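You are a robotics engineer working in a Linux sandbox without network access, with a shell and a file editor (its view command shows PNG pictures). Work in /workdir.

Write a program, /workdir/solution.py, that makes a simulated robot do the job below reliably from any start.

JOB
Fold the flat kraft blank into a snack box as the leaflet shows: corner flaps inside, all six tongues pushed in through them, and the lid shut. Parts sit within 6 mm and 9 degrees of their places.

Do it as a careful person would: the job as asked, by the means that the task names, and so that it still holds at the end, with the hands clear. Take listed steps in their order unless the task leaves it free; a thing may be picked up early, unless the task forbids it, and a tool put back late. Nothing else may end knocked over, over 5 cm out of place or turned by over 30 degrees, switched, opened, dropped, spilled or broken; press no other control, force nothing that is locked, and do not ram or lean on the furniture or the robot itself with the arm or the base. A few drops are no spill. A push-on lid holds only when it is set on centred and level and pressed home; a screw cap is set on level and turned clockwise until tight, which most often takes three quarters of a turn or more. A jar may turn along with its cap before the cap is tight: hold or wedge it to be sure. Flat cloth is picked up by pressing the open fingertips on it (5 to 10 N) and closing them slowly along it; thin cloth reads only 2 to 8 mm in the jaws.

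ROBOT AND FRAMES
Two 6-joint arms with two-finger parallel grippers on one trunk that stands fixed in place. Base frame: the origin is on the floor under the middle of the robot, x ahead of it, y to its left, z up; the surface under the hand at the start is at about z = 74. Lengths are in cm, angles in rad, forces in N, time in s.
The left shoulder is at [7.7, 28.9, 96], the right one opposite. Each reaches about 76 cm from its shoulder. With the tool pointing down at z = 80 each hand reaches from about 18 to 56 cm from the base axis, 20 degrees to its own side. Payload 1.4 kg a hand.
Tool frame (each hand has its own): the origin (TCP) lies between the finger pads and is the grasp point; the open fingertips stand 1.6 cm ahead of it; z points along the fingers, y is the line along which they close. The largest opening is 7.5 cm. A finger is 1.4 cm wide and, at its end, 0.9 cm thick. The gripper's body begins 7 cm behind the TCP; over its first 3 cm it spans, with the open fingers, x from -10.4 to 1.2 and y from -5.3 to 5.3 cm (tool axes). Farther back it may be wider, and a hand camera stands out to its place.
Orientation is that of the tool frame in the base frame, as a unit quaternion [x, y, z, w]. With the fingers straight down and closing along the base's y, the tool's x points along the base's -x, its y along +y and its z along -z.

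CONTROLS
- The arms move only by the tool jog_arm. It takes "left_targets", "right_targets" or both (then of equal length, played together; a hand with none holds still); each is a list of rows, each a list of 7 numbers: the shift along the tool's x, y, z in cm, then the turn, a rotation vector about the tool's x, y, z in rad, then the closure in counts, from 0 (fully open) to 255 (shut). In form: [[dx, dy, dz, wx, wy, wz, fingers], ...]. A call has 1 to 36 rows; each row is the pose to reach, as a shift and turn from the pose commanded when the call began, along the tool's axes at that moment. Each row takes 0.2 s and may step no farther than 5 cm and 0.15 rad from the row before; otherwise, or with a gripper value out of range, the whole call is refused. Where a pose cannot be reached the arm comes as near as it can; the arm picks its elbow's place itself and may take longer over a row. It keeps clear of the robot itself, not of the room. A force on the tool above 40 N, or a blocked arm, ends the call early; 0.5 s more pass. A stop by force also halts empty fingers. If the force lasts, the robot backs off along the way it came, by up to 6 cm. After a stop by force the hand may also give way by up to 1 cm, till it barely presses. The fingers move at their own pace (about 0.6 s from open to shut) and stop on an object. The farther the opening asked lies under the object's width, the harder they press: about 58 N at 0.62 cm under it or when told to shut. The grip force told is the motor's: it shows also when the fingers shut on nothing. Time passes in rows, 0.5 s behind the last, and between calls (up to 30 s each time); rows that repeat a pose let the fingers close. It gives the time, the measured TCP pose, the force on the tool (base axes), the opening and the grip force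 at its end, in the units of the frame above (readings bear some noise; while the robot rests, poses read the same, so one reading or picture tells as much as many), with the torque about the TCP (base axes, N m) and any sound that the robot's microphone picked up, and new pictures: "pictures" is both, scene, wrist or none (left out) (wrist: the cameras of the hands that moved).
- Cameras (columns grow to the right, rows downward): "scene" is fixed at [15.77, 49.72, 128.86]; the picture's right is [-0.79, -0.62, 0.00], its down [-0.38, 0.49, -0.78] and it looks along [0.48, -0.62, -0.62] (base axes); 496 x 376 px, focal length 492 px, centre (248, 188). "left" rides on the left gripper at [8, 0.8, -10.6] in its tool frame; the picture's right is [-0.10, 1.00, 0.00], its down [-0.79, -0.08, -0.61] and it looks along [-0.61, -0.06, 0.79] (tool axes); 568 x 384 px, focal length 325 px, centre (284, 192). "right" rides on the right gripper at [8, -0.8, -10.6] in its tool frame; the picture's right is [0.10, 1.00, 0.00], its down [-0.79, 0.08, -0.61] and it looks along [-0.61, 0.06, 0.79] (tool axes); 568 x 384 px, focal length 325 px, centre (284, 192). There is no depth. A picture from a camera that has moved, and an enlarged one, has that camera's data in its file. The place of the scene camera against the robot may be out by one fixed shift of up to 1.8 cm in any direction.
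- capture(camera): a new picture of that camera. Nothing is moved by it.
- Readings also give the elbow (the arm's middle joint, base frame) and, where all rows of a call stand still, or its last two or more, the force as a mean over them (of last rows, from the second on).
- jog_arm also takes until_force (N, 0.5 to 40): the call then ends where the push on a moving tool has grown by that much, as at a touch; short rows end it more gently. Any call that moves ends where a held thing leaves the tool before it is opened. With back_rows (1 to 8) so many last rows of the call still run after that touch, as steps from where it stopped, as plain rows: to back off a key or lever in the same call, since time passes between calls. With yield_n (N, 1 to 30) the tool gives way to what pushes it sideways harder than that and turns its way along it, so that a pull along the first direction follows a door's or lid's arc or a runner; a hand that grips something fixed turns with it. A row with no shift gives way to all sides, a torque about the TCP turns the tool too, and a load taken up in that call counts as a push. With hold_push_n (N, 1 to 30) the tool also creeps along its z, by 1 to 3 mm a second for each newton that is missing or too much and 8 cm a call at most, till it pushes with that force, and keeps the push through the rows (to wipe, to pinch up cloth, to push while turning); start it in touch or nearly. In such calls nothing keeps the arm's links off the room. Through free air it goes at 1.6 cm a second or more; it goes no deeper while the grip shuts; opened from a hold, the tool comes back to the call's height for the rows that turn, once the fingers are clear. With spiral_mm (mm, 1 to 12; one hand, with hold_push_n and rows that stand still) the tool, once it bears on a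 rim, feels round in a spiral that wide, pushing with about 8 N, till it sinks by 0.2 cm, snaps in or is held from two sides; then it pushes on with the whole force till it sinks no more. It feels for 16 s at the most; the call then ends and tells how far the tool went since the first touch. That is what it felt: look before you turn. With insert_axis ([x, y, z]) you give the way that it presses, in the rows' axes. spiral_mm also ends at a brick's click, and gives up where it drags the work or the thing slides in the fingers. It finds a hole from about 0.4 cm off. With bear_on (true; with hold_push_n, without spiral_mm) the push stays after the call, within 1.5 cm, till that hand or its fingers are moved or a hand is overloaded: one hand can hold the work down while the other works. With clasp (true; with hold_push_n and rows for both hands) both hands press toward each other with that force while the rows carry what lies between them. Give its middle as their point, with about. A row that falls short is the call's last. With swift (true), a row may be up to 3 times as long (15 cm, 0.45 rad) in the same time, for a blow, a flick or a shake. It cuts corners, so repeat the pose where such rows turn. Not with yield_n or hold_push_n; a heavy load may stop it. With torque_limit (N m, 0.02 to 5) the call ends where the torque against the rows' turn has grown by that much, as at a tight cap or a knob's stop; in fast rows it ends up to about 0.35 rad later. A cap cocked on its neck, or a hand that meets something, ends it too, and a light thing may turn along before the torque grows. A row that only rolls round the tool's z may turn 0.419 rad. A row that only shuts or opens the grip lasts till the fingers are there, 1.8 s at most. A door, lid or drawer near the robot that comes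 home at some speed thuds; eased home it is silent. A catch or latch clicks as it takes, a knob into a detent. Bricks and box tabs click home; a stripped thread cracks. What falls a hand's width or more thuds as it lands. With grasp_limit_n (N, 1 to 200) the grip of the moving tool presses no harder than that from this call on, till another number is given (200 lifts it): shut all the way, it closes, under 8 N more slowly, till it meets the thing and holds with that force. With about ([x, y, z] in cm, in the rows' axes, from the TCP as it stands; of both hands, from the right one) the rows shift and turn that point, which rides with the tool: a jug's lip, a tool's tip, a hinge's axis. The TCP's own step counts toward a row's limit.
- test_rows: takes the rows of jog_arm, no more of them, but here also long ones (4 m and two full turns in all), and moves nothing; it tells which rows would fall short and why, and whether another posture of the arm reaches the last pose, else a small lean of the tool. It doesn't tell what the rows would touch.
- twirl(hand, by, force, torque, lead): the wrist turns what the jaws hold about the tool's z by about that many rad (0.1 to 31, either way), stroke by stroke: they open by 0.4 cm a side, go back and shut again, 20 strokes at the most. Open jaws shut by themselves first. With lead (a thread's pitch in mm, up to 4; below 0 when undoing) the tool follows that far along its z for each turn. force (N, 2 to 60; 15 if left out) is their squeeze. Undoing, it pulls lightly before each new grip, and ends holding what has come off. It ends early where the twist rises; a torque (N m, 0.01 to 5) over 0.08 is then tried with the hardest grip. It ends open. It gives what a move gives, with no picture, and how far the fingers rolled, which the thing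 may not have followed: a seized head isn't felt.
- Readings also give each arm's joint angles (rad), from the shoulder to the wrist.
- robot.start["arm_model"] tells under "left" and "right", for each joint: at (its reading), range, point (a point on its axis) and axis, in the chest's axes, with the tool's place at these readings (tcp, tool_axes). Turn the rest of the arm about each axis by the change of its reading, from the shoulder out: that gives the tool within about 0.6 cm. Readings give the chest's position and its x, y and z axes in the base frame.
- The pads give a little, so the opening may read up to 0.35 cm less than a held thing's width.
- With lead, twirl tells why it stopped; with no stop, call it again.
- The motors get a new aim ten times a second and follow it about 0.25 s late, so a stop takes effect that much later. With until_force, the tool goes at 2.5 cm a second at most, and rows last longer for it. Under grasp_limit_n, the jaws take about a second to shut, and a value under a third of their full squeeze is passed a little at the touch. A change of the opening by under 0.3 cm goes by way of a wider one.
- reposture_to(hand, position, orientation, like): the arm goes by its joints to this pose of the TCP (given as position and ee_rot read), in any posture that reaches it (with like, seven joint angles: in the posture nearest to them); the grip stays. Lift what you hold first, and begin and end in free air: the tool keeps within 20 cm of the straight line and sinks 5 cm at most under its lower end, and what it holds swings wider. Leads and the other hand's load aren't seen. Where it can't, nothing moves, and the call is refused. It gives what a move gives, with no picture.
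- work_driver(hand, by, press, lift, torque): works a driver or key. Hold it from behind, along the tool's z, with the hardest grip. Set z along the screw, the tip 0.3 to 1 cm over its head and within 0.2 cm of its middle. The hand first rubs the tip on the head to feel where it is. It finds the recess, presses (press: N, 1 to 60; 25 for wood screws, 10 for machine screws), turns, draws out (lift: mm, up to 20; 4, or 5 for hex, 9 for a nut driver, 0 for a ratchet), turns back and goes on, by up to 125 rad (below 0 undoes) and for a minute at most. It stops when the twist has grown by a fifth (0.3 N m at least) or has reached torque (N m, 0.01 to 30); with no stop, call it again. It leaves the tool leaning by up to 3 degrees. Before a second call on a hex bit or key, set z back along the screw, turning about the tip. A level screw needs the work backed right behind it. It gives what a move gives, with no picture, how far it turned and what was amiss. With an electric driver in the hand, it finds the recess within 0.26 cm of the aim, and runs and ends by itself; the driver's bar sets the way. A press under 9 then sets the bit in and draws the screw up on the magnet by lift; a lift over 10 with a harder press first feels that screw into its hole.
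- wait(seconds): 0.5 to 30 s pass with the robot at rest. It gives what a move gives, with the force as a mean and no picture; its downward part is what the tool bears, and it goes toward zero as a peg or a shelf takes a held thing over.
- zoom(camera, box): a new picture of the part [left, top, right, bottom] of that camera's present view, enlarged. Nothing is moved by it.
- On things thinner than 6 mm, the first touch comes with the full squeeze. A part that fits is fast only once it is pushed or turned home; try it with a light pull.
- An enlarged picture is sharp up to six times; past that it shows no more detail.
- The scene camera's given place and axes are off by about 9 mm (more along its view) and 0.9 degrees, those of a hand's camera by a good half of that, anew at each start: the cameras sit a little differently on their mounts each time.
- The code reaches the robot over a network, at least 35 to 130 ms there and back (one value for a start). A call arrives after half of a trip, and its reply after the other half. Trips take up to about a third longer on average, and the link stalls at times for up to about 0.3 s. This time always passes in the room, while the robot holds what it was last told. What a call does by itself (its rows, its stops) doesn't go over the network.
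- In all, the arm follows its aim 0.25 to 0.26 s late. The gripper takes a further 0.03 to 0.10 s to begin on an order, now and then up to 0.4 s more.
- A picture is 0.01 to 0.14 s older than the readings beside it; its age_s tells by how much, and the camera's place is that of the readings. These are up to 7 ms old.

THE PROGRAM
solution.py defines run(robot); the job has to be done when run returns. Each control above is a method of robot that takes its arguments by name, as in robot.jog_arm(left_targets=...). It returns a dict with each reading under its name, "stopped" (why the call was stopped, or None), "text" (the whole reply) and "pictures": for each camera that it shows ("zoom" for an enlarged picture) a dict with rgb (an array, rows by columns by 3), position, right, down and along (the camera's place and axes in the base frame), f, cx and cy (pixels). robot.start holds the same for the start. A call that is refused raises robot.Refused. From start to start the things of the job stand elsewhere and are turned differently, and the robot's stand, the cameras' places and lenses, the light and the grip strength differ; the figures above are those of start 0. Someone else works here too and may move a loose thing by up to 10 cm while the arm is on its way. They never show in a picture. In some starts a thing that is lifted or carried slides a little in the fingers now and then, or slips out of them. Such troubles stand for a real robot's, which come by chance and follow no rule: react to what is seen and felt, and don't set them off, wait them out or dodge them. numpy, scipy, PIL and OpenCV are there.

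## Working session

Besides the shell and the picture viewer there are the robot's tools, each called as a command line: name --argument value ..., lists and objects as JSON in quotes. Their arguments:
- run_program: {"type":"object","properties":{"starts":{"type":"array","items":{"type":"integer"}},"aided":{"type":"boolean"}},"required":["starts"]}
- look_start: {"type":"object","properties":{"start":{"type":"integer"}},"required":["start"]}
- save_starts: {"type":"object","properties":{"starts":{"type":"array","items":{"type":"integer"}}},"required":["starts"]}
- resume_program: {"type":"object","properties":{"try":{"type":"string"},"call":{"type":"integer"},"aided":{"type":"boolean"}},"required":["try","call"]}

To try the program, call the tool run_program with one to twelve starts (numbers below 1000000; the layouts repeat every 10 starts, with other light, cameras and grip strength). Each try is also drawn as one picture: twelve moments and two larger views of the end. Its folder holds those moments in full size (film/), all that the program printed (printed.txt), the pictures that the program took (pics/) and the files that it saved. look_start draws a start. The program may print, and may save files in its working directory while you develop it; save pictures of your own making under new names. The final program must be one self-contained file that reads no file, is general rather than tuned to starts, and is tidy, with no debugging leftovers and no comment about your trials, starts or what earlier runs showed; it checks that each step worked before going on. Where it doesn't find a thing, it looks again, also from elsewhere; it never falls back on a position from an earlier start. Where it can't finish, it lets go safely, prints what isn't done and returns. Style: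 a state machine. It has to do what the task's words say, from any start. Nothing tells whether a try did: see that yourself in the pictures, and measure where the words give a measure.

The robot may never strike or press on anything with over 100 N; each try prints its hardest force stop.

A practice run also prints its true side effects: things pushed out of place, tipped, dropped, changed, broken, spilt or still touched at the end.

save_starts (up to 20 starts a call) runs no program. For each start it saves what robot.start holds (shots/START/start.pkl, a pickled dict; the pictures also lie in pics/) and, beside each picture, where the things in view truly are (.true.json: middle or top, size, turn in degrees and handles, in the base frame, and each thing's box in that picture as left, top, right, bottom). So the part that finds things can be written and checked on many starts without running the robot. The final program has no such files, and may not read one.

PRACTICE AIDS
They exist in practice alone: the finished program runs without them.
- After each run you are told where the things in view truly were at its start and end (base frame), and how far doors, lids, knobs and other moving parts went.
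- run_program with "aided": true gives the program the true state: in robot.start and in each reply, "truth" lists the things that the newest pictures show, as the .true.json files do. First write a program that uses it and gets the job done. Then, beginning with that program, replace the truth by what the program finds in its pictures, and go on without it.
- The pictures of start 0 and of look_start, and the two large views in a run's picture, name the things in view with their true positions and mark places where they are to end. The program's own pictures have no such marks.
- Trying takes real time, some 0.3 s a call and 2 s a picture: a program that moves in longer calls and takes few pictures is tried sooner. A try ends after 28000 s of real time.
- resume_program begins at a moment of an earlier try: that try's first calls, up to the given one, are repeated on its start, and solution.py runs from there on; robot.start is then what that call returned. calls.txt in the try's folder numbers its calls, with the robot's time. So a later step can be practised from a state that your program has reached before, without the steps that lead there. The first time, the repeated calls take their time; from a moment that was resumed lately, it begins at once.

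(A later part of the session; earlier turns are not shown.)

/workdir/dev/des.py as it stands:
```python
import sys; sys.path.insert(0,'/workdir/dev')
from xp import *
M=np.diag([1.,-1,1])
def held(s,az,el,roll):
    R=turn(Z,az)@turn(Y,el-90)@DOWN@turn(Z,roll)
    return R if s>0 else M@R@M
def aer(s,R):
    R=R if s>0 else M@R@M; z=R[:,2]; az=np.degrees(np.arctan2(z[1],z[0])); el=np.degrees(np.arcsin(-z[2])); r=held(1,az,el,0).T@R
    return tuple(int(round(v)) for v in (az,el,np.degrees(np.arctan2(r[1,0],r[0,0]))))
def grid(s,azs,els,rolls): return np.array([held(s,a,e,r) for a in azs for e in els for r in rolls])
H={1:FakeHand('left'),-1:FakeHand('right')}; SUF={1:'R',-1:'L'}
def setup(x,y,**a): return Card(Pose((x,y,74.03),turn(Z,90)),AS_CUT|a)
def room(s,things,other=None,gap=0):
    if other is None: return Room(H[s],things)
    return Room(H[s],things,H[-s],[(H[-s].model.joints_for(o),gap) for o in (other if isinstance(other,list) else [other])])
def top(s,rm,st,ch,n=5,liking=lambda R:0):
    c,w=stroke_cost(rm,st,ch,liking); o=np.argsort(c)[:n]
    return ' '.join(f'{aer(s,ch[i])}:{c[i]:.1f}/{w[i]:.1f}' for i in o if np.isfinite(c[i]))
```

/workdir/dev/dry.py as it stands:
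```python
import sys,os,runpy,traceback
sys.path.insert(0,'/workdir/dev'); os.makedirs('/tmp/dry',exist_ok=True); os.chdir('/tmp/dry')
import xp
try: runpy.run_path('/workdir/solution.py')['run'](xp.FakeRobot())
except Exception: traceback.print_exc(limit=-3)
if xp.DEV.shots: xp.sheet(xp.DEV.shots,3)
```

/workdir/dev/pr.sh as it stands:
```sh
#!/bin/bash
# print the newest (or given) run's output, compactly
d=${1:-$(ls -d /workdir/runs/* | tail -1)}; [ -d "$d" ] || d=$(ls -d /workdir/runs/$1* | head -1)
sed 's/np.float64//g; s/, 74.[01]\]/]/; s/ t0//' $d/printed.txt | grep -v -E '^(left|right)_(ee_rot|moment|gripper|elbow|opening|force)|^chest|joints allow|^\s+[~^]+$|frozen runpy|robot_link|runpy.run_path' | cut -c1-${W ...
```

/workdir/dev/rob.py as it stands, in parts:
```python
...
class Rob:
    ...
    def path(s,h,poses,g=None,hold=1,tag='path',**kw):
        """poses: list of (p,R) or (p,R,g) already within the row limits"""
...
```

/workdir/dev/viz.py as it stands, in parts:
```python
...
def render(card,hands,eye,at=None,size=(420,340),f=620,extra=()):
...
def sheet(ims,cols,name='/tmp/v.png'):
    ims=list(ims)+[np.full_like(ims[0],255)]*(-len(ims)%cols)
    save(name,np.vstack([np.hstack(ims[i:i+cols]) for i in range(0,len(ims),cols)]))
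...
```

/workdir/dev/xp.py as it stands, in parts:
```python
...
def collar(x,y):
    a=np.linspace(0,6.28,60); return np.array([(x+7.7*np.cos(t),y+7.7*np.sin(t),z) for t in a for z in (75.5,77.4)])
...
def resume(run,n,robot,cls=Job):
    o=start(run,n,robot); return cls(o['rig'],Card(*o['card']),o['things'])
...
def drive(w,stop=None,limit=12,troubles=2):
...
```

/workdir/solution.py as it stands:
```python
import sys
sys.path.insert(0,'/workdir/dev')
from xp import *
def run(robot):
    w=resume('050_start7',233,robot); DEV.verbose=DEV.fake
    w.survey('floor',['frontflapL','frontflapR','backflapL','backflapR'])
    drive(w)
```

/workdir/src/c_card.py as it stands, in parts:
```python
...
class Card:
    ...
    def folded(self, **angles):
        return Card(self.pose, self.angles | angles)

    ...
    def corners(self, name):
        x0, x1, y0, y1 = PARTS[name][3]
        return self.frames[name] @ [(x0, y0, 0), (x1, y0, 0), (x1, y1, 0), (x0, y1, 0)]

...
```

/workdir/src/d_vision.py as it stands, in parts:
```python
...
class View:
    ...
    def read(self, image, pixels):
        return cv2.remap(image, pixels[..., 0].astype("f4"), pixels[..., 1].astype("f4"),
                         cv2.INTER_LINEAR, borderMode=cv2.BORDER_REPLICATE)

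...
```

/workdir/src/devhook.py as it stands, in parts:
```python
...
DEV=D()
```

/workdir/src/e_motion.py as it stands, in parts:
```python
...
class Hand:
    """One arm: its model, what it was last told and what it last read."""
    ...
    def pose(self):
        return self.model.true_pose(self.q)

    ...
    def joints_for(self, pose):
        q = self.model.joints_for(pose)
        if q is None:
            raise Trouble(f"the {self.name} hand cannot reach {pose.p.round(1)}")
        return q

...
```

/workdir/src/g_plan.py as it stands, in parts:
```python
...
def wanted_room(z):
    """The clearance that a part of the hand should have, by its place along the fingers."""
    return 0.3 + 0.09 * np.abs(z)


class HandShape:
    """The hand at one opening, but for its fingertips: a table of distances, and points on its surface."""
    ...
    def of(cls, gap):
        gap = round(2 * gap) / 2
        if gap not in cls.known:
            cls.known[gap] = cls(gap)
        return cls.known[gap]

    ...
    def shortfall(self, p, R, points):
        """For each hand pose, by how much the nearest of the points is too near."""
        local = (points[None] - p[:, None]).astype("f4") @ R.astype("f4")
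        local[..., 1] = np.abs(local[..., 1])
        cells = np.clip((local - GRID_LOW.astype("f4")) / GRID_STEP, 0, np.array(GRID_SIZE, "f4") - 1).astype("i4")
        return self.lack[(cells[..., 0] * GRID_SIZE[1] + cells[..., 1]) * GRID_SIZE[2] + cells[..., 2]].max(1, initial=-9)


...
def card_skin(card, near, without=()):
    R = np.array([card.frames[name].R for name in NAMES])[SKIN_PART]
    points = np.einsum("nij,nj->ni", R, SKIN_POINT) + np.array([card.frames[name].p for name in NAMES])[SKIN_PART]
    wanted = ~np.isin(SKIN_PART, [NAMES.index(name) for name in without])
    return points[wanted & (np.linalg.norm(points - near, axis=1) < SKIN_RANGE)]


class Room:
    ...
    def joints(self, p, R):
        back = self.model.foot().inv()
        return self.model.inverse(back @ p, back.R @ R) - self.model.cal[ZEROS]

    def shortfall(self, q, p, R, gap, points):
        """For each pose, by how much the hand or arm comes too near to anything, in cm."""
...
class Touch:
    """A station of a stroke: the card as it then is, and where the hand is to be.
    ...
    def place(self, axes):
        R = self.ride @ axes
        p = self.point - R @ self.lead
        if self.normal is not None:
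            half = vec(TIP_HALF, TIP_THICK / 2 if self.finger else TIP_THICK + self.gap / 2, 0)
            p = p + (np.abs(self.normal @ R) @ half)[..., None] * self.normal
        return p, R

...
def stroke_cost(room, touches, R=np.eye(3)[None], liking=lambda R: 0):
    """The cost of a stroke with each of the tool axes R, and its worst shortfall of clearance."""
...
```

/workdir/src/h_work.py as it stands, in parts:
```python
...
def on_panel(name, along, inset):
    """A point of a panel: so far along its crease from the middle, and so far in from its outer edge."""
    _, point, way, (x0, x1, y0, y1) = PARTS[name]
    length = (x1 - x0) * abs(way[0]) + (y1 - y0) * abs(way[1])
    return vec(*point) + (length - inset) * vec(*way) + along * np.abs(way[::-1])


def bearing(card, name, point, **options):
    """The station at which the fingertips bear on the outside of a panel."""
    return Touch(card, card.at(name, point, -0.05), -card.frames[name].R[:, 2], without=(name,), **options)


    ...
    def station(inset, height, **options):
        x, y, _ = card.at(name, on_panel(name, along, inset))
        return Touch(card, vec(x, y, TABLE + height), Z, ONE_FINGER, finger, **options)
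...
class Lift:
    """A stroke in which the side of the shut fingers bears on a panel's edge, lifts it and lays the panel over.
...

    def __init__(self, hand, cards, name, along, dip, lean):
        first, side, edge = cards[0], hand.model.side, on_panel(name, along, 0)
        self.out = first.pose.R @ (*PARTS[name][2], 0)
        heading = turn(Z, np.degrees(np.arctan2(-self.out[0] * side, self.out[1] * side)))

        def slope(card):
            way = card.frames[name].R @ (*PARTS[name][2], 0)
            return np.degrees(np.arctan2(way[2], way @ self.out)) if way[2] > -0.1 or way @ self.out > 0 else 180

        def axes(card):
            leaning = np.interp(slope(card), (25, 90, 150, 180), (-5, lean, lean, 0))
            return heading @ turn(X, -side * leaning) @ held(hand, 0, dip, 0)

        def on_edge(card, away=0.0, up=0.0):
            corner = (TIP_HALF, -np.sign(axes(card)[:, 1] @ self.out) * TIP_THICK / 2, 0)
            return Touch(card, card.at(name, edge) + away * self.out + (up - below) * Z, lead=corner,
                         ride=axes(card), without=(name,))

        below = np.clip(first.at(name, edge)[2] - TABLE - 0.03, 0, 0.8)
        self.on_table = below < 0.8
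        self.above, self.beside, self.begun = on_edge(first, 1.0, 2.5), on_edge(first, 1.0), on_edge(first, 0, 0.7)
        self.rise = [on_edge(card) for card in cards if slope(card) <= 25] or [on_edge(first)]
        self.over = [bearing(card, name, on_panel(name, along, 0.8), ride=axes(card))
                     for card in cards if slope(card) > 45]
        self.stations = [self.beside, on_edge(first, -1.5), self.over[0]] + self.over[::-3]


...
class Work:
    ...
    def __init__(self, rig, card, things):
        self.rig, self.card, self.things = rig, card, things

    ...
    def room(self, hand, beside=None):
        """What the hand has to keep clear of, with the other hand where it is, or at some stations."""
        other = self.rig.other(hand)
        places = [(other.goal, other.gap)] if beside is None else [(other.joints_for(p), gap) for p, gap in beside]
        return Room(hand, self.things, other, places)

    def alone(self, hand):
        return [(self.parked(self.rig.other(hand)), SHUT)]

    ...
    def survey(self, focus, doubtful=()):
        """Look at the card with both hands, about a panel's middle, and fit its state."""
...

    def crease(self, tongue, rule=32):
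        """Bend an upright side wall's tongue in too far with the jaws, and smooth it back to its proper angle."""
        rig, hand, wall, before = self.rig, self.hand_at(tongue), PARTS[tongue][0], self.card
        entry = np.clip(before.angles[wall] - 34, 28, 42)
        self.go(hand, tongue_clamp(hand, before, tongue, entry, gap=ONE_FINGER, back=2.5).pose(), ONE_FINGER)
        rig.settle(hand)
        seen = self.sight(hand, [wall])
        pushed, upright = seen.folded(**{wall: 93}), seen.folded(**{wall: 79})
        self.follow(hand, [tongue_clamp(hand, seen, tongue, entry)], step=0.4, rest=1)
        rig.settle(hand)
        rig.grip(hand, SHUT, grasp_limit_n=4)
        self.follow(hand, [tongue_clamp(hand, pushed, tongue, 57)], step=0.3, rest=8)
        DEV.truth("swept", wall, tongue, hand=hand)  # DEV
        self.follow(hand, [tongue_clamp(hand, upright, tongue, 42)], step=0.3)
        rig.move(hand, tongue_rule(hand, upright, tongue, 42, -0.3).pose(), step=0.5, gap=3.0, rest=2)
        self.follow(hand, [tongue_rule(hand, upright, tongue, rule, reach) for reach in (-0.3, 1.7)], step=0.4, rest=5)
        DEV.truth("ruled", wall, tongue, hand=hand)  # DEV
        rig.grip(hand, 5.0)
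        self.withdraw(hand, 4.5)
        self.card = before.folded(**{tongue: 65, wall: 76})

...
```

View /workdir/runs/050_start7/seen_374.png

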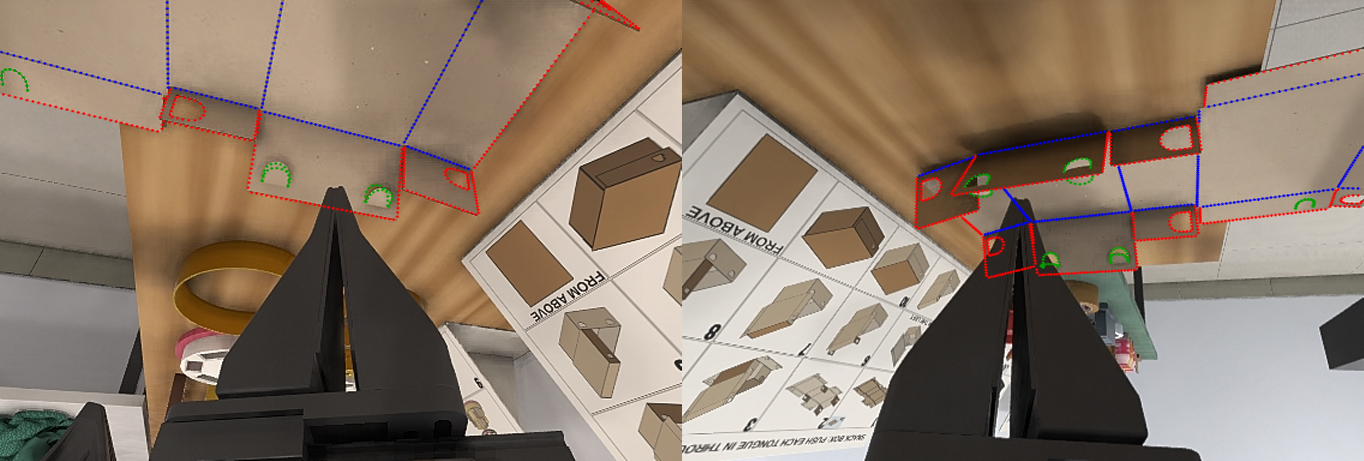

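```bash
cd /workdir; dev/pr.sh 050 | tail -70; cat runs/008_start7/solution.py
```

```text
   edge 2 -0.24 -0.0
   begun 0.08 -0.22
   risen -0.36 0.68
   over frontflapL=151.8 box=[46.5, 0.1, 74.2] 90.0 t2 
  SEEN 143 t=41 (1275, 1428) [45.7  0.7] 91.2 front=16(8) frontflapL=83(90) frontflapR=-2(0)
   edge 2 -0.12 0.19
   begun 0.04 -0.0
   risen 0.88 0.61
   over frontflapR=150.3 box=[46.4, 0.1, 74.2] 90.0 t1 
  SEEN 170 t=83 (1405, 1446) [45.7  0.7] 91.1 front=8 frontflapL=89
   edge 2 0.03 -0.09
   begun 0.01 0.02
   risen 1.2 -0.11
   over backflapL=146.3 box=[46.5, 0.2] 90.0 
  SEEN 194 t=122 (1378, 1420) [45.7  0.8] 91.1 lid=-1 backflapL=84
   edge 2 -1.91 0.08
   edge 2.5 -2.65 0.19
   edge 3 -0.1 -0.08
   begun 0.07 -0.02
   risen 1.13 -0.05
   over backflapR=144.3 box=[46.5, 0.1] 90.0 
  SEEN 233 t=183 (1365, 1414) [45.7  0.8] 91.1 backflapR=85
SNAP 050_start7 call 233 
   edge 0 0.01 -0.01
   risen -1.04 0.87
   over wallR=137.1 box=[46.5, 0.2] 90.0 
   sight (220, 230) [ 0.02 -0.21 -0.08] 79.0
   clamped wallR=78.2 fronttongueR=58.8 box=[46.5, 0.2] 90.0 gap=0.52
   swept wallR=88.0 fronttongueR=90.6 box=[46.5, 0.2] 90.0 gap=0.6
   opened wallR=77.2 fronttongueR=78.3 box=[46.5, 0.2] 90.0 gap=3.02
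   ruled wallR=73.2 fronttongueR=48.5 box=[46.5, 0.2] 90.0 gap=3.02
   out wallR=66.7 fronttongueR=64.3 box=[46.5, 0.2] 90.0 gap=3.02
   sight (227, 299) [-0.09 -0.02 -0.03] 77.9
   clamped wallR=79.0 backtongueR=47.4 box=[46.5, 0.2] 90.0 gap=0.59
   swept wallR=89.1 backtongueR=79.9 box=[46.5, 0.2] 90.0 gap=0.63
   opened wallR=77.4 backtongueR=43.2 box=[46.5, 0.2] 90.0 gap=2.98
   ruled wallR=74.7 backtongueR=43.2 box=[46.5, 0.2] 90.0 gap=2.98
   out wallR=74.7 backtongueR=43.1 box=[46.5, 0.2] 90.0 gap=2.98
   leant wallR=47.4 box=[46.4, 0.2] 91.0 
  SEEN 301 t=300 (1185, 1237) [45.7  0.8] 91.4 wallR=63 backtongueR=65(43)
   gauge fronttongueR 67 19.37
   gauge backtongueR 46 13.45
SNAP 050_start7 call 303 
   edge 0 0.03 0.14
   risen -0.46 0.91
   over wallL=138.2 box=[46.4, 0.2] 91.0 
   sight (219, 232) [ 0.09  0.18 -0.06] 79.9
   clamped wallL=79.8 fronttongueL=72.8 box=[46.4, 0.2] 91.0 gap=0.54
   swept wallL=89.1 fronttongueL=85.9 box=[46.4, 0.2] 91.0 gap=0.61
   opened wallL=79.0 fronttongueL=72.1 box=[46.4, 0.2] 91.0 gap=2.97
   ruled wallL=75.4 fronttongueL=41.8 box=[46.4, 0.2] 91.0 gap=2.97
   out wallL=70.5 fronttongueL=53.7 box=[46.4, 0.2] 91.0 gap=2.97
   sight (238, 302) [-0.04  0.16  0.06] 74.8
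   clamped wallL=76.4 backtongueL=38.7 box=[46.4, 0.3] 91.0 gap=0.64
   swept wallL=86.6 backtongueL=47.2 box=[46.4, 0.3] 91.0 gap=0.73
   opened wallL=75.1 backtongueL=22.0 box=[46.4, 0.3] 91.0 gap=2.97
   ruled wallL=70.9 backtongueL=22.0 box=[46.4, 0.3] 91.0 gap=2.97
   out wallL=70.9 backtongueL=22.0 box=[46.4, 0.3] 91.0 gap=2.97
   leant wallL=47.7 box=[46.4, 0.3] 91.0 
  SEEN 374 t=419 (1115, 1184) [45.8  0.7] 91.4 wallL=63 fronttongueL=62(54) backtongueL=64(22) wallR=60(63) backflapR=87(84) backtongueR=47(43)
   gauge fronttongueL 57 17.71
   gauge backtongueL 29 1.5
SNAP 050_start7 call 376 
import sys,os,time
sys.path.insert(0,'/workdir/dev')
from devkit import *
from f_calib import *
def run(robot):
    robot=Proxy(robot); rig=Rig(robot)
    T=robot.box[0]
    card=Card(Pose((*T['centre'][:2],74.05),turn(Z,T['yaw'])),AS_CUT)
    cal=Calibration(rig.hands,card)
    park={h:Pose((28,38*h.model.side,97),DOWN) for h in rig.hands}
    for h in rig.hands:
        q=h.joints_for(park[h]); P=h.model.forward(q)[0].backed(TIP)
        rig.call('reposture_to',hand=h.name,position=P.p.tolist(),orientation=Rotation.from_matrix(P.R).as_quat().tolist(),like=np.insert(q,2,0).tolist())
        h.sent,h.goal=P,q
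    rng=np.random.default_rng(1); tips=[]
    for h in rig.hands:
        n=0; poses=[]
        while len(poses)<10:
            p=card.pose@[rng.uniform(-12,8),rng.uniform(-8,18),rng.uniform(5,12)]
            az=rng.uniform(-np.pi,np.pi); tilt=rng.uniform(0.2,1.0)
            R=rot([np.cos(az)*tilt,np.sin(az)*tilt,0])@rot([0,0,rng.uniform(-np.pi,np.pi)])@DOWN
            P=Pose(p,R); q=h.model.joints_for(P,.2)
            if q is None: continue
            if min((P@[x,y,-8.6])[2] for x in (-10.4,1.2) for y in (-5.3,5.3))<81: continue
            c=P@h.model.mount; al=c.R[:,2]
            if al[2]>-.5: continue
            hit=card.pose.inv()@(c.p+al*(74-c.p[2])/al[2])
            if abs(hit[0])>6 or not -4<hit[1]<16 or (P@[-10,0,-9.6])[0]>card.pose.p[0]+8: continue
            poses.append((q,P))
        cur=h.goal
        while poses:
            k=min(range(len(poses)),key=lambda k:np.abs(poses[k][0]-cur).max()); cur,P=poses.pop(k)
            rig.swing(h,P,gap=SHUT,rest=1); e0=h.pose.p-h.target.p
            t=time.time(); v=rig.view(h); ok=cal.add_sight(h,v,n<2); n+=1
            print(h.name,ok,'track',e0,'surprise',v.pose.p-h.model.camera(h.q).p,'%.1fs'%(time.time()-t))
        P=Pose(card.pose@[-3,6*h.model.side+6,6],turn(Z,-30*h.model.side)@DOWN)
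        rig.swing(h,P)
        for g in (7.5,4.5,2.0):
            rig.grip(h,g); rig.grip(h,g)
            for s in (-1,1):
                pt=FINGER_MARK*[1,s,1]+Y*s*h.opening/2
                cam=h.model.camera_in_hand(); d=cam.inv()@pt; u=vec(284,192)+324.6*d[:2]/d[2]
                v=rig.view(h,[u[0]-24,u[1]-16,u[0]+24,u[1]+16]); px=find_fingertip(v,d)
                ray=(px-v.centre)/v.f; tips.append((h.name,s,h.opening,ray,cam)); print(h.name,s,h.opening,ray*324.6,d[:2]/d[2]*324.6)
        rig.swing(h,park[h],gap=SHUT)
    for h in rig.hands: print(h.name,np.degrees(h.model.cal[ZEROS]),h.model.cal[6:9],np.degrees(h.model.cal[9:16]),h.model.cal[16:19],np.degrees(h.model.cal[19:]))
    print(np.array(cal.misses).std(0),cal.card.pose.p,np.degrees(rotvec(cal.card.pose.R)),T)
    snap(dict(rig=rig,cal=cal,tips=tips),rig)
```

```bash
cd /workdir; cat > solution.py <<'E'
import sys
sys.path.insert(0,'/workdir/dev')
from xp import *
def run(robot):
    w=resume('050_start7',233,robot); DEV.verbose=DEV.fake
    w.survey('floor',['frontflapL','frontflapR','backflapL','backflapR'])
    drive(w,stop='roll_up')
E
time python3 dev/dry.py | tail -30
```

```text
   choose L (-65, 78, 0) -0.3/-4.5
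   choose R (-65, 62, 0) -0.1/-3.2
STATE prepare_wall R
   pick L (15, 69, 14) -1.1/-1.2
   choose R (-60, 65, -30) -0.2/-0.8
   edge 0 0.0 0.0
   risen 0.0 0.0
   choose L (-90, 76, -91) -0.3/-1.3
   choose L (-65, 78, 0) -0.3/-4.8
   choose R (-65, 62, 0) -0.1/-3.2
SNAP dry call 290 
STATE prepare_wall L
   pick R (12, 69, 14) -1.1/-1.4
   choose L (-60, 55, 30) -0.2/-0.7
   edge 0 0.0 0.0
   risen 0.0 0.0
   choose R (-24, 57, -27) -0.3/-1.2
   choose L (-65, 78, 0) -0.3/-4.5
   choose R (-65, 62, 0) -0.1/-3.2
SNAP dry call 341 
real	0m18.463s
user	0m16.228s
sys	0m1.191s
```

resume_program --try "050_start7" --call 233 --aided true

```text
start 7: the program ran to its end; ended at 688 s after 143 calls; force stops 0; side effects: none; picture: runs/051_start7/film.png
truly, at the start (base frame, cm): kraft snack box middle [44.6, -4.2, 74.0], turned -1.0 degrees; kraft snack box left back tongue middle [33.1, 0.0, 75.0], turned to -0.0 degrees (shut 65.0, open 0.0); kraft snack box left lid skirt middle [36.1, 13.9, 74.3], turned to 12.0 degrees (shut 90.0, open 0.0); kraft snack box left back corner flap middle [36.3, 4.5, 74.0], turned to 0.0 degrees (shut 90.0, open 0.0); kraft snack box left lid tongue middle [35.9, 17.7, 74.4], turned to -0.0 degrees (shut 36.0, open 0.0); kraft snack box left front corner flap middle [34.7, -12.6, 74.7], turned to -0.0 degrees (shut 90.0, open 0.0); kraft snack box left front tongue middle [32.9, -7.8, 75.0], turned to -0.0 degrees (shut 65.0, open 0.0); kraft snack box left lid corner flap middle [36.1, 21.2, 74.3], turned to -0.0 degrees (shut 90.0, open 0.0); kraft snack box left wall middle [34.7, -4.0, 74.7], turned to 11.9 degrees (shut 90.0, open 0.0); kraft snack box front wall middle [44.3, -13.0, 74.7], turned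 to 11.8 degrees (shut 90.0, open 0.0); kraft snack box lid middle [45.0, 13.7, 74.0], turned to -0.0 degrees (shut 90.0, open 0.0); kraft snack box back wall middle [44.8, 4.7, 74.0], turned to -0.0 degrees (shut 90.0, open 0.0); large gold collar middle [43.5, -30.0, 75.7], turned -90.0 degrees; kraft snack box lid lip middle [45.2, 21.0, 74.4], turned to 12.0 degrees (shut 90.0, open 0.0); kraft snack box right front corner flap middle [54.0, -13.1, 74.7], turned to -0.0 degrees (shut 90.0, open 0.0); kraft snack box right back corner flap middle [53.2, 4.0, 74.0], turned to 0.0 degrees (shut 90.0, open 0.0)
truly, at the end (base frame, cm): kraft snack box middle [46.6, 0.0, 74.1], turned 91.0 degrees; kraft snack box right back tongue middle [42.5, 8.6, 79.0], turned to 65.9 degrees (shut 65.0, open 0.0); kraft snack box left back tongue middle [42.8, -8.7, 79.0], turned to 61.6 degrees (shut 65.0, open 0.0); large gold collar middle [43.5, -30.0, 75.7], turned -90.0 degrees; kraft snack box right wall middle [46.4, 8.3, 76.7], turned to 62.8 degrees (shut 90.0, open 0.0); kraft snack box left front tongue middle [50.6, -8.5, 78.9], turned to 57.2 degrees (shut 65.0, open 0.0); kraft snack box left wall middle [46.7, -8.2, 76.8], turned to 63.3 degrees (shut 90.0, open 0.0); kraft snack box right back corner flap middle [38.0, 6.8, 75.8], turned to 83.8 degrees (shut 90.0, open 0.0); kraft snack box left back corner flap middle [38.2, -7.0, 75.8], turned to 86.1 degrees (shut 90.0, open 0.0); kraft snack box back wall middle [37.7, -0.1, 74.1], turned to 0.8 degrees (shut 90.0, open 0.0); kraft snack box right front corner flap middle [54.5, 7.0, 77.4], turned to 89.0 degrees (shut 90.0, open 0.0); kraft snack box left front corner flap middle [54.8, -6.6, 77.4],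 turned to 89.9 degrees (shut 90.0, open 0.0); kraft snack box front wall middle [55.4, 0.2, 74.6], turned to 10.2 degrees (shut 90.0, open 0.0); kraft snack box lid middle [28.6, -0.3, 74.0], turned to -2.4 degrees (shut 90.0, open 0.0); kraft snack box left lid skirt middle [28.8, -9.3, 74.3], turned to 12.0 degrees (shut 90.0, open 0.0); kraft snack box right lid skirt middle [28.5, 8.6, 74.3], turned to 12.0 degrees (shut 90.0, open 0.0)
truly, parts that move: kraft snack box left back tongue turns from 65 (shut) to 0 (open) degrees: -0 at the start, -0 to 85.6 on the way, 61.6 at the end; kraft snack box left lid skirt turns from 90 (shut) to 0 (open) degrees: 12 at the start, 12 to 12 on the way, 12 at the end; kraft snack box left back corner flap turns from 90 (shut) to 0 (open) degrees: 0 at the start, 0 to 149 on the way, 86.1 at the end; kraft snack box left lid tongue turns from 36 (shut) to 0 (open) degrees: -0 at the start, -0 to -0 on the way, -0 at the end; kraft snack box left front corner flap turns from 90 (shut) to 0 (open) degrees: -0 at the start, -0.1 to 152.5 on the way, 89.9 at the end; kraft snack box left front tongue turns from 65 (shut) to 0 (open) degrees: -0 at the start, -0 to 89.1 on the way, 57.2 at the end; kraft snack box left lid corner flap turns from 90 (shut) to 0 (open) degrees: -0 at the start, -0 to 0.1 on the way, 0 at the end; kraft snack box left wall turns from 90 (shut) to 0 (open) degrees: 11.9 at the start, 11.9 to 138.7 on the way, 63.3 at the end
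  SEEN 239 t=165 (1351, 1403) [45.7  0.7] 91.1
STATE prepare_wall R
   edge 0 -0.02 -0.01
   risen -1.11 0.93
   over wallR=137.2 box=[46.5, 0.0, 74.0] 90.0 t0 
   sight (221, 233) [-0.01 -0.23 -0.18] 79.2
   swept wallR=87.6 fronttongueR=89.2 box=[46.5, 0.0, 74.0] 90.0 t0 gap=0.58
   ruled wallR=76.0 fronttongueR=45.6 box=[46.5, 0.0, 74.0] 90.0 t0 gap=3.05
   sight (287, 312) [ 0.05  0.01 -0.02] 74.9
   swept wallR=92.6 backtongueR=105.0 box=[46.5, 0.0, 74.0] 90.0 t0 gap=0.67
   ruled wallR=75.7 backtongueR=49.2 box=[46.5, 0.0, 74.0] 90.0 t0 gap=2.98
   leant wallR=47.4 box=[46.5, 0.0, 74.0] 91.0 t0 
  SEEN 306 t=266 (1200, 1251) [45.7  0.7] 91.2 front=10 wallR=63 fronttongueR=65(61)
   gauge fronttongueR 64 18.75
   gauge backtongueR 67 17.26
SNAP 051_start7 call 308 
STATE prepare_wall L
   edge 0 0.06 0.18
   risen -0.37 0.92
   over wallL=138.6 box=[46.4, 0.1, 74.0] 91.0 t0 
   sight (223, 236) [ 0.05  0.29 -0.1 ] 80.2
   swept wallL=87.6 fronttongueL=89.1 box=[46.5, 0.1, 74.0] 91.0 t0 gap=0.6
   ruled wallL=75.2 fronttongueL=? box=[46.5, 0.1, 74.0] 91.0 t0 gap=2.95
   sight (289, 301) [ 0.01  0.07 -0.04] 74.9
   swept wallL=88.8 backtongueL=85.6 box=[46.5, 0.1, 74.0] 91.0 t0 gap=0.6
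   ruled wallL=76.9 backtongueL=46.9 box=[46.5, 0.1, 74.0] 91.0 t0 gap=2.95
   leant wallL=47.6 box=[46.5, 0.1, 74.0] 91.0 t0 
  SEEN 374 t=372 (1129, 1193) [45.9  0.5] 91.6 wallL=63 fronttongueL=65(57) backtongueL=65(62) backflapR=87(84)
   gauge fronttongueL 60 18.65
   gauge backtongueL 64 11.99
SNAP 051_start7 call 376
```

```bash
cd /workdir; sed -i 's/def crease(self, tongue, rule=32)/def crease(self, tongue, rule=35)/' src/h_work.py
cat >> dev/des.py <<'E'
def why(rm,touch,R=np.eye(3)):
    """Per-component shortfalls at one station."""
    p,Rr=touch.place(R[None]); q=rm.joints(p,Rr); shape=HandShape.of(touch.gap)
    if np.isnan(q).any(): return 'unreachable'
    out={}
    out['spare']=np.minimum(q-JOINT_LOW,JOINT_HIGH-q).min(); out['j']=int(np.minimum(q-JOINT_LOW,JOINT_HIGH-q).argmin())
    for n in PANELS:
        if n in touch.without: continue
        pts=card_skin(touch.card,p[0],[m for m in NAMES if m!=n])
        v=shape.shortfall(p,Rr,pts)[0]
        if v>-0.1: out[n]=v
    v=shape.shortfall(p,Rr,rm.things)[0]
    if v>-0.1: out['things']=v
    h=(wanted_room(shape.corners[:,2])-(p[:,2:]+Rr[:,2]@shape.corners.T-TABLE)).max()
    if h>-.1: out['table']=h
    out['all']=rm.shortfall(q,p,Rr,touch.gap,card_skin(touch.card,p[0],touch.without))[0]
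    return ' '.join(f'{k}={v:.2f}' if k!='j' else f'j{v}' for k,v in out.items())
PREP=dict(frontflapL=89,frontflapR=89,backflapL=86,backflapR=86,wallL=62,wallR=62,front=9,fronttongueL=65,fronttongueR=65,backtongueL=65,backtongueR=65)
def worker(card,things):
    rig=type('R',(),dict(left=H[1],right=H[-1],hands=(H[1],H[-1]),other=staticmethod(lambda h:H[-h.model.side])))
    for h in H.values(): h.joints_for=lambda P,h=h:Hand.joints_for(h,P)
    return Job(rig,card,things)
E
cat > /tmp/s1.py <<'E'
import sys; sys.path.insert(0,'/workdir/dev')
from des import *
for bx,by,cx in ((46,0,43.5),(52,5,53.5)):
  card=setup(bx,by,**PREP); w=worker(card,collar(cx,by-30))
  cards=[card.folded(floor=a,front=b) for a,b in np.maximum(ROLLING,(0,9))]
  for s in (-1,1):
    res=[]; rm=w.room(H[s],w.alone(H[s]))
    for along in (-4,-2,0,2,4):
      for dip in (30,40,50,60,70):
        for lean in (-15,0,15,30):
            L=Lift(H[s],cards,'front',along,dip,lean); c,wo=stroke_cost(rm,L.stations); res.append((c[0],wo[0],along,dip,lean,L))
    res.sort(key=lambda r:r[0]); print(bx,s,[tuple(np.round(r[:5],1)) for r in res[:5]])
    for t in res[0][5].stations: print('   ',round(t.card.angles['floor']),round(t.card.angles['front']),why(rm,t))
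E
python3 /tmp/s1.py | sed 's/np.float64//g'
```

```text
46 -1 [((4.8), (1.4), (-2.0), (50.0), (-15.0)), ((4.8), (1.4), (-2.0), (50.0), (0.0)), ((4.8), (1.4), (-2.0), (50.0), (15.0)), ((5.0), (1.5), (-4.0), (50.0), (-15.0)), ((5.0), (1.5), (-4.0), (50.0), (0.0))]
    0 9 spare=0.51 j2 frontflapL=1.39 all=1.39
    0 9 spare=0.87 j1 frontflapL=1.39 all=1.39
    32 24 spare=0.93 j3 frontflapL=0.41 all=0.41
    90 90 spare=0.98 j4 all=-2.60
    90 45 spare=0.98 j2 all=-2.42
    45 28 spare=1.00 j5 all=-0.65
46 1 [((4.8), (1.4), (2.0), (50.0), (-15.0)), ((4.8), (1.4), (2.0), (50.0), (0.0)), ((4.8), (1.4), (2.0), (50.0), (15.0)), ((5.0), (1.5), (4.0), (50.0), (-15.0)), ((5.0), (1.5), (4.0), (50.0), (0.0))]
    0 9 spare=0.51 j2 frontflapR=1.39 all=1.39
    0 9 spare=0.87 j1 frontflapR=1.39 all=1.39
    32 24 spare=0.93 j3 frontflapR=0.41 all=0.41
    90 90 spare=0.98 j4 all=-2.66
    90 45 spare=0.98 j2 all=-2.42
    45 28 spare=1.00 j5 all=-0.65
52 -1 [((inf), (inf), (-4.0), (30.0), (-15.0)), ((inf), (inf), (-4.0), (30.0), (0.0)), ((inf), (inf), (-4.0), (30.0), (15.0)), ((inf), (inf), (-4.0), (30.0), (30.0)), ((inf), (inf), (-4.0), (40.0), (-15.0))]
    0 9 unreachable
    0 9 unreachable
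    32 24 spare=0.62 j4 frontflapL=1.12 all=1.12
    90 90 spare=0.65 j4 all=-0.71
    90 45 spare=0.74 j4 all=-0.13
    45 28 spare=0.64 j4 frontflapL=0.80 all=0.80
52 1 [((inf), (inf), (-4.0), (30.0), (-15.0)), ((inf), (inf), (-4.0), (30.0), (0.0)), ((inf), (inf), (-4.0), (30.0), (15.0)), ((inf), (inf), (-4.0), (30.0), (30.0)), ((inf), (inf), (-4.0), (40.0), (-15.0))]
    0 9 unreachable
    0 9 unreachable
    32 24 spare=0.60 j4 frontflapR=1.07 all=1.07
    90 90 spare=0.62 j4 wallR=1.65 all=1.65
    90 45 spare=0.71 j4 all=-0.32
    45 28 spare=0.62 j4 frontflapR=0.40 all=0.40
```

```bash
cd /workdir; python3 - <<'E'
import re
s=open('src/h_work.py').read()
s=s.replace("def __init__(self, hand, cards, name, along, dip, lean):","def __init__(self, hand, cards, name, along, dip, lean, first_lean=-5):")
s=s.replace("(-5, lean, lean, 0))","(first_lean, lean, lean, 0))")
open('src/h_work.py','w').write(s)
E
cat > /tmp/s1.py <<'E'
import sys; sys.path.insert(0,'/workdir/dev')
from des import *
for bx,by,cx in ((44,0,43.5),(46,0,43.5),(50,5,53.5),(50,9,53.5),(50,0,53.5)):
  card=setup(bx,by,**PREP); w=worker(card,collar(cx,by-30))
  cards=[card.folded(floor=a,front=b) for a,b in np.maximum(ROLLING,(0,9))]
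  for s in (1,):
    res=[]; rm=w.room(H[s],w.alone(H[s]))
    for along in (-3,0,2,4):
      for dip in (50,60,70,80,90):
        for lean in (0,20):
          for fl in (-5,-12,-20,-28):
            L=Lift(H[s],cards,'front',along,dip,lean,fl); c,wo=stroke_cost(rm,L.stations); res.append((c[0],wo[0],along,dip,lean,fl,L))
    res.sort(key=lambda r:r[0]); print(bx,by,s)
    for fl in (-5,-12,-20,-28): print('  ',[tuple(np.round(r[:6],1)) for r in res if r[5]==fl][:3])
    for t in res[0][6].stations: print('   ',round(t.card.angles['floor']),round(t.card.angles['front']),why(rm,t))
E
python3 /tmp/s1.py | sed 's/np.float64//g; s/(\([-0-9.inf]*\))/\1/g'
```

```text
44 0 1
   [(1.4, 0.4, 0.0, 50.0, 0.0, -5.0), (1.5, 0.4, 0.0, 50.0, 20.0, -5.0), (1.7, 0.5, 2.0, 60.0, 0.0, -5.0)]
   [(-0.2, -0.7, 2.0, 70.0, 0.0, -12.0), (-0.1, -0.3, 0.0, 60.0, 0.0, -12.0), (0.1, -0.2, 0.0, 70.0, 0.0, -12.0)]
   [(-0.1, -0.4, 2.0, 70.0, 0.0, -20.0), (-0.0, -0.2, 2.0, 80.0, 0.0, -20.0), (-0.0, -0.1, 4.0, 80.0, 0.0, -20.0)]
   [(-0.0, -0.1, 2.0, 70.0, 0.0, -28.0), (0.6, 0.2, 4.0, 80.0, 0.0, -28.0), (0.9, 0.3, 0.0, 70.0, 0.0, -28.0)]
    0 9 spare=0.72 j2 all=-0.70
    0 9 spare=0.88 j3 all=-0.87
    32 24 spare=0.53 j3 all=-1.66
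    90 90 spare=0.82 j3 all=-3.14
    90 45 spare=0.62 j3 all=-3.24
    45 28 spare=0.44 j3 all=-2.68
46 0 1
   [(4.8, 1.4, 2.0, 50.0, 0.0, -5.0), (5.0, 1.5, 4.0, 50.0, 0.0, -5.0), (inf, inf, -3.0, 50.0, 0.0, -5.0)]
   [(-0.0, -0.3, 0.0, 60.0, 0.0, -12.0), (2.2, 0.7, 0.0, 50.0, 0.0, -12.0), (2.5, 0.7, 2.0, 60.0, 0.0, -12.0)]
   [(-0.1, -0.4, 2.0, 70.0, 0.0, -20.0), (0.1, -0.1, 4.0, 80.0, 0.0, -20.0), (0.6, 0.2, 0.0, 70.0, 0.0, -20.0)]
   [(-0.0, -0.1, 2.0, 70.0, 0.0, -28.0), (0.6, 0.2, 4.0, 80.0, 0.0, -28.0), (0.9, 0.3, 0.0, 70.0, 0.0, -28.0)]
    0 9 spare=0.88 j1 all=-0.42
    0 9 spare=0.99 j1 all=-0.67
    32 24 spare=0.60 j3 all=-1.37
    90 90 spare=0.78 j3 all=-3.14
    90 45 spare=0.59 j3 all=-3.24
    45 28 spare=0.42 j3 all=-2.63
50 5 1
   [(inf, inf, -3.0, 50.0, 0.0, -5.0), (inf, inf, -3.0, 50.0, 20.0, -5.0), (inf, inf, -3.0, 60.0, 0.0, -5.0)]
   [(2.4, 0.7, 0.0, 50.0, 0.0, -12.0), (4.7, 1.4, 2.0, 50.0, 0.0, -12.0), (5.3, 1.6, 4.0, 50.0, 0.0, -12.0)]
   [(-0.0, -0.4, 2.0, 70.0, 0.0, -20.0), (1.2, 0.2, 0.0, 70.0, 0.0, -20.0), (1.6, 0.5, 0.0, 60.0, 0.0, -20.0)]
   [(-0.0, -0.1, 2.0, 70.0, 0.0, -28.0), (0.8, 0.2, 4.0, 80.0, 0.0, -28.0), (0.9, 0.3, 0.0, 70.0, 0.0, -28.0)]
    0 9 spare=0.86 j5 all=-0.14
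    0 9 spare=0.88 j5 all=-0.56
    32 24 spare=0.66 j3 all=-1.04
    90 90 spare=0.73 j3 all=-3.38
    90 45 spare=0.53 j3 all=-3.37
    45 28 spare=0.39 j3 all=-2.51
50 9 1
   [(inf, inf, -3.0, 50.0, 0.0, -5.0), (inf, inf, -3.0, 50.0, 20.0, -5.0), (inf, inf, -3.0, 60.0, 0.0, -5.0)]
   [(1.4, 0.3, 0.0, 60.0, 0.0, -12.0), (2.2, 0.7, 0.0, 50.0, 0.0, -12.0), (2.6, 0.7, 2.0, 60.0, 0.0, -12.0)]
   [(-0.1, -0.4, 2.0, 70.0, 0.0, -20.0), (0.0, -0.1, 4.0, 80.0, 0.0, -20.0), (0.4, -0.2, 2.0, 80.0, 0.0, -20.0)]
   [(-0.0, -0.1, 2.0, 70.0, 0.0, -28.0), (0.6, 0.2, 4.0, 80.0, 0.0, -28.0), (0.9, 0.3, 0.0, 70.0, 0.0, -28.0)]
    0 9 spare=0.81 j5 all=-0.42
    0 9 spare=0.82 j5 all=-0.67
    32 24 spare=0.54 j3 all=-1.37
    90 90 spare=0.73 j3 all=-3.38
    90 45 spare=0.53 j3 all=-3.37
    45 28 spare=0.35 j3 all=-2.63
50 0 1
   [(inf, inf, -3.0, 50.0, 0.0, -5.0), (inf, inf, -3.0, 50.0, 20.0, -5.0), (inf, inf, -3.0, 60.0, 0.0, -5.0)]
   [(7.8, 2.2, 4.0, 50.0, 0.0, -12.0), (inf, inf, -3.0, 50.0, 0.0, -12.0), (inf, inf, -3.0, 50.0, 20.0, -12.0)]
   [(1.9, 0.5, 0.0, 60.0, 0.0, -20.0), (4.0, 1.2, 2.0, 60.0, 0.0, -20.0), (4.3, 1.3, 0.0, 50.0, 0.0, -20.0)]
   [(2.7, 0.8, 0.0, 60.0, 0.0, -28.0), (5.1, 1.6, -3.0, 50.0, 0.0, -28.0), (5.2, 1.6, 2.0, 60.0, 0.0, -28.0)]
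    0 9 spare=0.45 j2 all=-0.12
    0 9 spare=0.84 j1 wallR=0.48 all=0.48
    32 24 spare=0.48 j2 all=-1.34
    90 90 spare=0.87 j3 all=-3.27
    90 45 spare=0.67 j3 all=-4.01
    45 28 spare=0.31 j3 all=-2.86
```

```bash
cd /workdir; cat > /tmp/s2.py <<'E'
import sys; sys.path.insert(0,'/workdir/dev')
from des import *
ims=[]
for bx,by,cx in ((46,0,43.5),(50,5,53.5),(46,-4,48.5)):
  card=setup(bx,by,**PREP); w=worker(card,collar(cx,by-30))
  cards=[card.folded(floor=a,front=b) for a,b in np.maximum(ROLLING,(0,9))]
  for s in (1,-1):
    res=[]; rm=w.room(H[s],w.alone(H[s]))
    for along in (0,2*s):
      for dip in (60,70):
        for lean in (0,20):
          for fl in (-12,-16,-20):
            L=Lift(H[s],cards,'front',along,dip,lean,fl); c,wo=stroke_cost(rm,L.stations); res.append((c[0]-0.05*fl,wo[0],along,dip,lean,fl,L))
    res.sort(key=lambda r:r[0]); print(bx,by,s,np.round(res[0][:6],1)); L=res[0][6]
    if not np.isfinite(res[0][0]): continue
    o=H[-s]; rm=w.room(o,[(t.pose(),0) for t in L.stations]); ch=grid(-s,range(-60,46,15),(25,35,45,55),range(-120,121,30))
    for px,py in ((-3*s,11),(0,11),(-3*s,10)):
        st=[Touch(c,c.at('back',(px,py),0.03),Z) for c in (card,cards[-1])]+[Touch(cards[-1],card.at('back',(px,py),0.03),Z,lead=(0,0,7))]
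        print('   pin',px,py,top(-s,rm,st,ch,4))
    rm=w.room(o,[(L.over[-1].pose(),0)]); wall='wall'+SUF[-s]
    st=[bearing(cards[-1].folded(**{wall:a}),wall,on_panel(wall,0,1.3)) for a in (62,76,90)]
    print('   door',top(-s,rm,st,grid(-s,range(-90,-14,15),(15,25,35,45),range(-120,121,30)),6,lambda R:R[:,:,2]@st[-1].normal))
E
python3 /tmp/s2.py | sed 's/np.float64//g; s/(\([-0-9.inf]*\))/\1/g'
```

```text
46 0 1 [  0.6  -0.3   0.   60.    0.  -12. ]
   pin -3 11 (-60, 45, 90):4.4/1.3 (-60, 35, 60):5.9/1.7 (-30, 55, 90):6.9/2.1 (0, 55, 90):7.3/2.2
   pin 0 11 (0, 55, 90):5.4/1.6 (-60, 35, 60):6.8/2.0 (-60, 45, 90):8.1/2.5 (-45, 55, 120):9.2/2.6
   pin -3 10 (15, 55, 120):6.7/2.0 (-60, 35, 60):7.0/2.1 (-60, 45, 90):7.1/2.1 (-60, 25, -90):7.2/2.1
   door (-90, 25, -90):-1.1/-0.8 (-75, 25, -60):-1.1/-0.8 (-90, 35, -90):-1.0/-0.7 (-90, 25, -60):-1.0/-0.3 (-60, 25, -60):-1.0/-0.7 (-75, 35, -90):-1.0/-0.7
46 0 -1 [  0.6  -0.3   0.   60.    0.  -12. ]
   pin 3 11 (-60, 45, 90):4.4/1.3 (-60, 35, 60):5.9/1.7 (-30, 55, 90):6.9/2.1 (-45, 55, 90):7.1/2.2
   pin 0 11 (0, 55, 90):5.4/1.6 (-60, 35, 60):6.8/2.0 (-60, 45, 90):8.1/2.5 (-45, 55, 120):9.2/2.6
   pin 3 10 (-60, 35, 60):7.0/2.1 (-60, 45, 90):7.1/2.1 (-60, 25, -90):7.2/2.1 (15, 55, 120):7.5/2.3
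   door (-90, 15, -90):-1.2/-1.1 (-90, 25, -90):-1.2/-0.9 (-75, 25, -90):-1.1/-0.8 (-75, 25, -60):-1.1/-0.8 (-75, 15, -90):-1.0/-0.4 (-90, 35, -120):-1.0/-0.7
50 5 1 [  1.   -0.4   2.   70.    0.  -20. ]
   pin -3 11 (-45, 35, 60):1.2/0.4 (-30, 55, 120):2.6/0.8 (-45, 45, 90):2.7/0.8 (-60, 35, 90):2.8/0.8
   pin 0 11 (-45, 35, 60):2.1/0.6 (-15, 55, 120):3.7/1.1 (-60, 35, 90):3.8/1.2 (0, 55, 120):4.4/1.3
   pin -3 10 (-30, 45, 90):3.2/1.0 (0, 45, 90):4.1/1.3 (-45, 35, 60):4.2/1.3 (15, 45, 120):4.5/1.4
   door (-90, 25, -90):-1.2/-0.9 (-75, 25, -90):-1.1/-0.8 (-75, 25, -60):-1.1/-0.8 (-90, 35, -90):-1.0/-0.7 (-75, 35, -120):-1.0/-0.8 (-90, 25, -60):-1.0/-0.3
50 5 -1 [ inf  inf   0.  60.   0. -12.]
46 -4 1 [  1.1  -0.4   2.   70.    0.  -20. ]
   pin -3 11 (-60, 45, 90):4.8/1.3 (-30, 55, 90):7.3/2.2 (-45, 45, -120):8.0/2.3 (-45, 45, 60):8.2/2.4
   pin 0 11 (0, 55, 90):6.4/1.9 (-60, 35, 60):7.1/2.0 (-60, 45, 90):8.2/2.5 (-15, 55, 90):9.9/3.0
   pin -3 10 (-60, 25, -90):7.2/2.1 (-60, 35, 60):7.2/2.1 (-60, 45, 90):7.4/2.1 (15, 55, 120):7.7/2.3
   door (-90, 25, -90):-1.2/-0.9 (-75, 25, -60):-1.1/-0.8 (-75, 25, -90):-1.0/-0.5 (-90, 35, -90):-1.0/-0.7 (-75, 35, -120):-1.0/-0.8 (-90, 25, -60):-1.0/-0.3
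46 -4 -1 [  0.4  -0.7  -2.   70.    0.  -12. ]
   pin 3 11 (-60, 45, 90):4.4/1.3 (-60, 35, 60):5.6/1.7 (-30, 55, 90):6.9/2.1 (0, 55, 90):7.0/2.1
   pin 0 11 (0, 55, 90):5.5/1.7 (-60, 35, 60):6.7/2.0 (-60, 45, 90):8.1/2.5 (-30, 55, 90):8.3/2.5
   pin 3 10 (-15, 55, 90):6.6/2.0 (15, 55, 120):6.7/2.0 (-60, 35, 60):6.8/2.1 (-60, 45, 90):7.0/2.1
   door (-90, 15, -90):-1.3/-1.1 (-90, 25, -90):-1.2/-0.9 (-75, 25, -90):-1.1/-0.8 (-75, 25, -60):-1.1/-0.8 (-90, 35, -120):-1.0/-0.7 (-90, 35, -90):-1.0/-0.7
```

```bash
cd /workdir; cat > /tmp/s2.py <<'E'
import sys; sys.path.insert(0,'/workdir/dev')
from des import *
ims=[]
for bx,by,cx,s in ((46,0,43.5,1),(48,0,43.5,1),(50,5,53.5,1)):
    card=setup(bx,by,**PREP); w=worker(card,collar(cx,by-30))
    cards=[card.folded(floor=a,front=b) for a,b in np.maximum(ROLLING,(0,9))]
    L=Lift(H[s],cards,'front',2*s,70,0,-20)
    o=H[-s]; rm=w.room(o,[(t.pose(),0) for t in L.stations]); ch=grid(-s,range(-105,46,15),(20,30,40,50,60),range(-120,121,20))
    print(bx,by)
    for px,py in ((-3*s,11.3),(0,11.3),(3*s,11.3)):
        st=[Touch(c,c.at('back',(px,py),0.03),Z) for c in (card,cards[-1])]
        c,wo=stroke_cost(rm,st,ch); k=np.argsort(c)[:3]
        print('   pin',px,py,top(-s,rm,st,ch,6))
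        print('      ',why(rm,st[1],ch[k[0]]))
        if px==0 and bx==46: ims+=[render(cards[-1],[(L.over[-1].pose(),0),(st[1].pose(ch[k[0]]),0)],e,at=card.corners('back').mean(0)+[0,0,8]) for e in ((-45,-10,30),(-5,-60,15),(-5,0,70))]
sheet(ims,3)
E
python3 /tmp/s2.py | sed 's/np.float64//g; s/(\([-0-9.inf]*\))/\1/g'
```

```text
46 0
   pin -3 11.3 (15, 50, 120):1.2/0.4 (0, 50, 100):2.0/0.6 (-45, 50, 100):2.1/0.6 (-30, 50, 80):3.1/0.9 (-30, 60, 120):3.3/1.0 (15, 40, -40):3.4/1.0
       spare=0.85 j4 front=0.32 lid=0.37 skirtR=-0.04 table=0.33 all=0.37
   pin 0 11.3 (15, 50, 120):1.4/0.4 (0, 50, 100):2.0/0.6 (15, 50, 100):3.6/1.1 (15, 40, -40):3.6/1.0 (-45, 40, 60):3.8/1.1 (0, 50, 80):4.2/1.3
       spare=0.85 j4 front=0.25 lid=0.24 frontflapR=-0.02 skirtR=0.44 table=0.33 all=0.44
   pin 3 11.3 (-15, 50, 80):1.1/0.3 (15, 50, 120):2.0/0.6 (0, 50, 100):2.0/0.6 (15, 40, 80):3.1/0.9 (15, 50, 100):3.4/1.0 (0, 50, 80):3.4/1.0
       spare=1.03 j4 front=0.32 frontflapR=0.13 all=0.32
48 0
   pin -3 11.3 (0, 40, 80):-0.0/-0.0 (-30, 40, 60):0.8/0.3 (-30, 50, 100):1.1/0.3 (0, 50, 120):1.1/0.3 (-15, 50, 120):1.1/0.3 (-15, 50, 100):1.1/0.3
       spare=0.80 j4 front=-0.04 all=-0.04
   pin 0 11.3 (0, 40, 80):-0.0/-0.0 (-15, 40, 80):0.3/0.1 (0, 50, 100):0.5/0.1 (-15, 50, 100):0.8/0.2 (-15, 40, 60):0.9/0.3 (0, 50, 120):1.1/0.3
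       spare=0.78 j4 frontflapR=-0.00 all=-0.00
   pin 3 11.3 (0, 40, 80):-0.1/-0.2 (-15, 40, 60):0.2/0.0 (0, 50, 100):0.3/0.1 (-15, 40, 80):0.3/0.1 (-15, 50, 100):0.6/0.2 (-15, 50, 80):1.1/0.3
       spare=0.77 j4 all=-0.18
50 5
   pin -3 11.3 (-15, 40, 80):-0.1/-0.3 (0, 40, 80):-0.0/-0.0 (-30, 40, 80):-0.0/-0.0 (-30, 50, 100):1.1/0.3 (0, 50, 120):1.1/0.3 (-15, 50, 120):1.1/0.3
       spare=0.96 j4 all=-0.31
   pin 0 11.3 (-30, 40, 80):-0.1/-0.4 (-15, 40, 80):-0.1/-0.3 (-30, 40, 60):-0.0/-0.1 (0, 40, 80):-0.0/-0.0 (0, 50, 100):0.5/0.1 (-15, 50, 100):0.8/0.2
       spare=0.91 j2 all=-0.37
   pin 3 11.3 (-15, 40, 80):-0.1/-0.3 (-30, 40, 80):-0.1/-0.3 (0, 40, 80):-0.1/-0.2 (-15, 40, 60):0.2/0.0 (0, 50, 100):0.3/0.1 (-15, 50, 100):0.6/0.2
       spare=0.92 j4 all=-0.34
```

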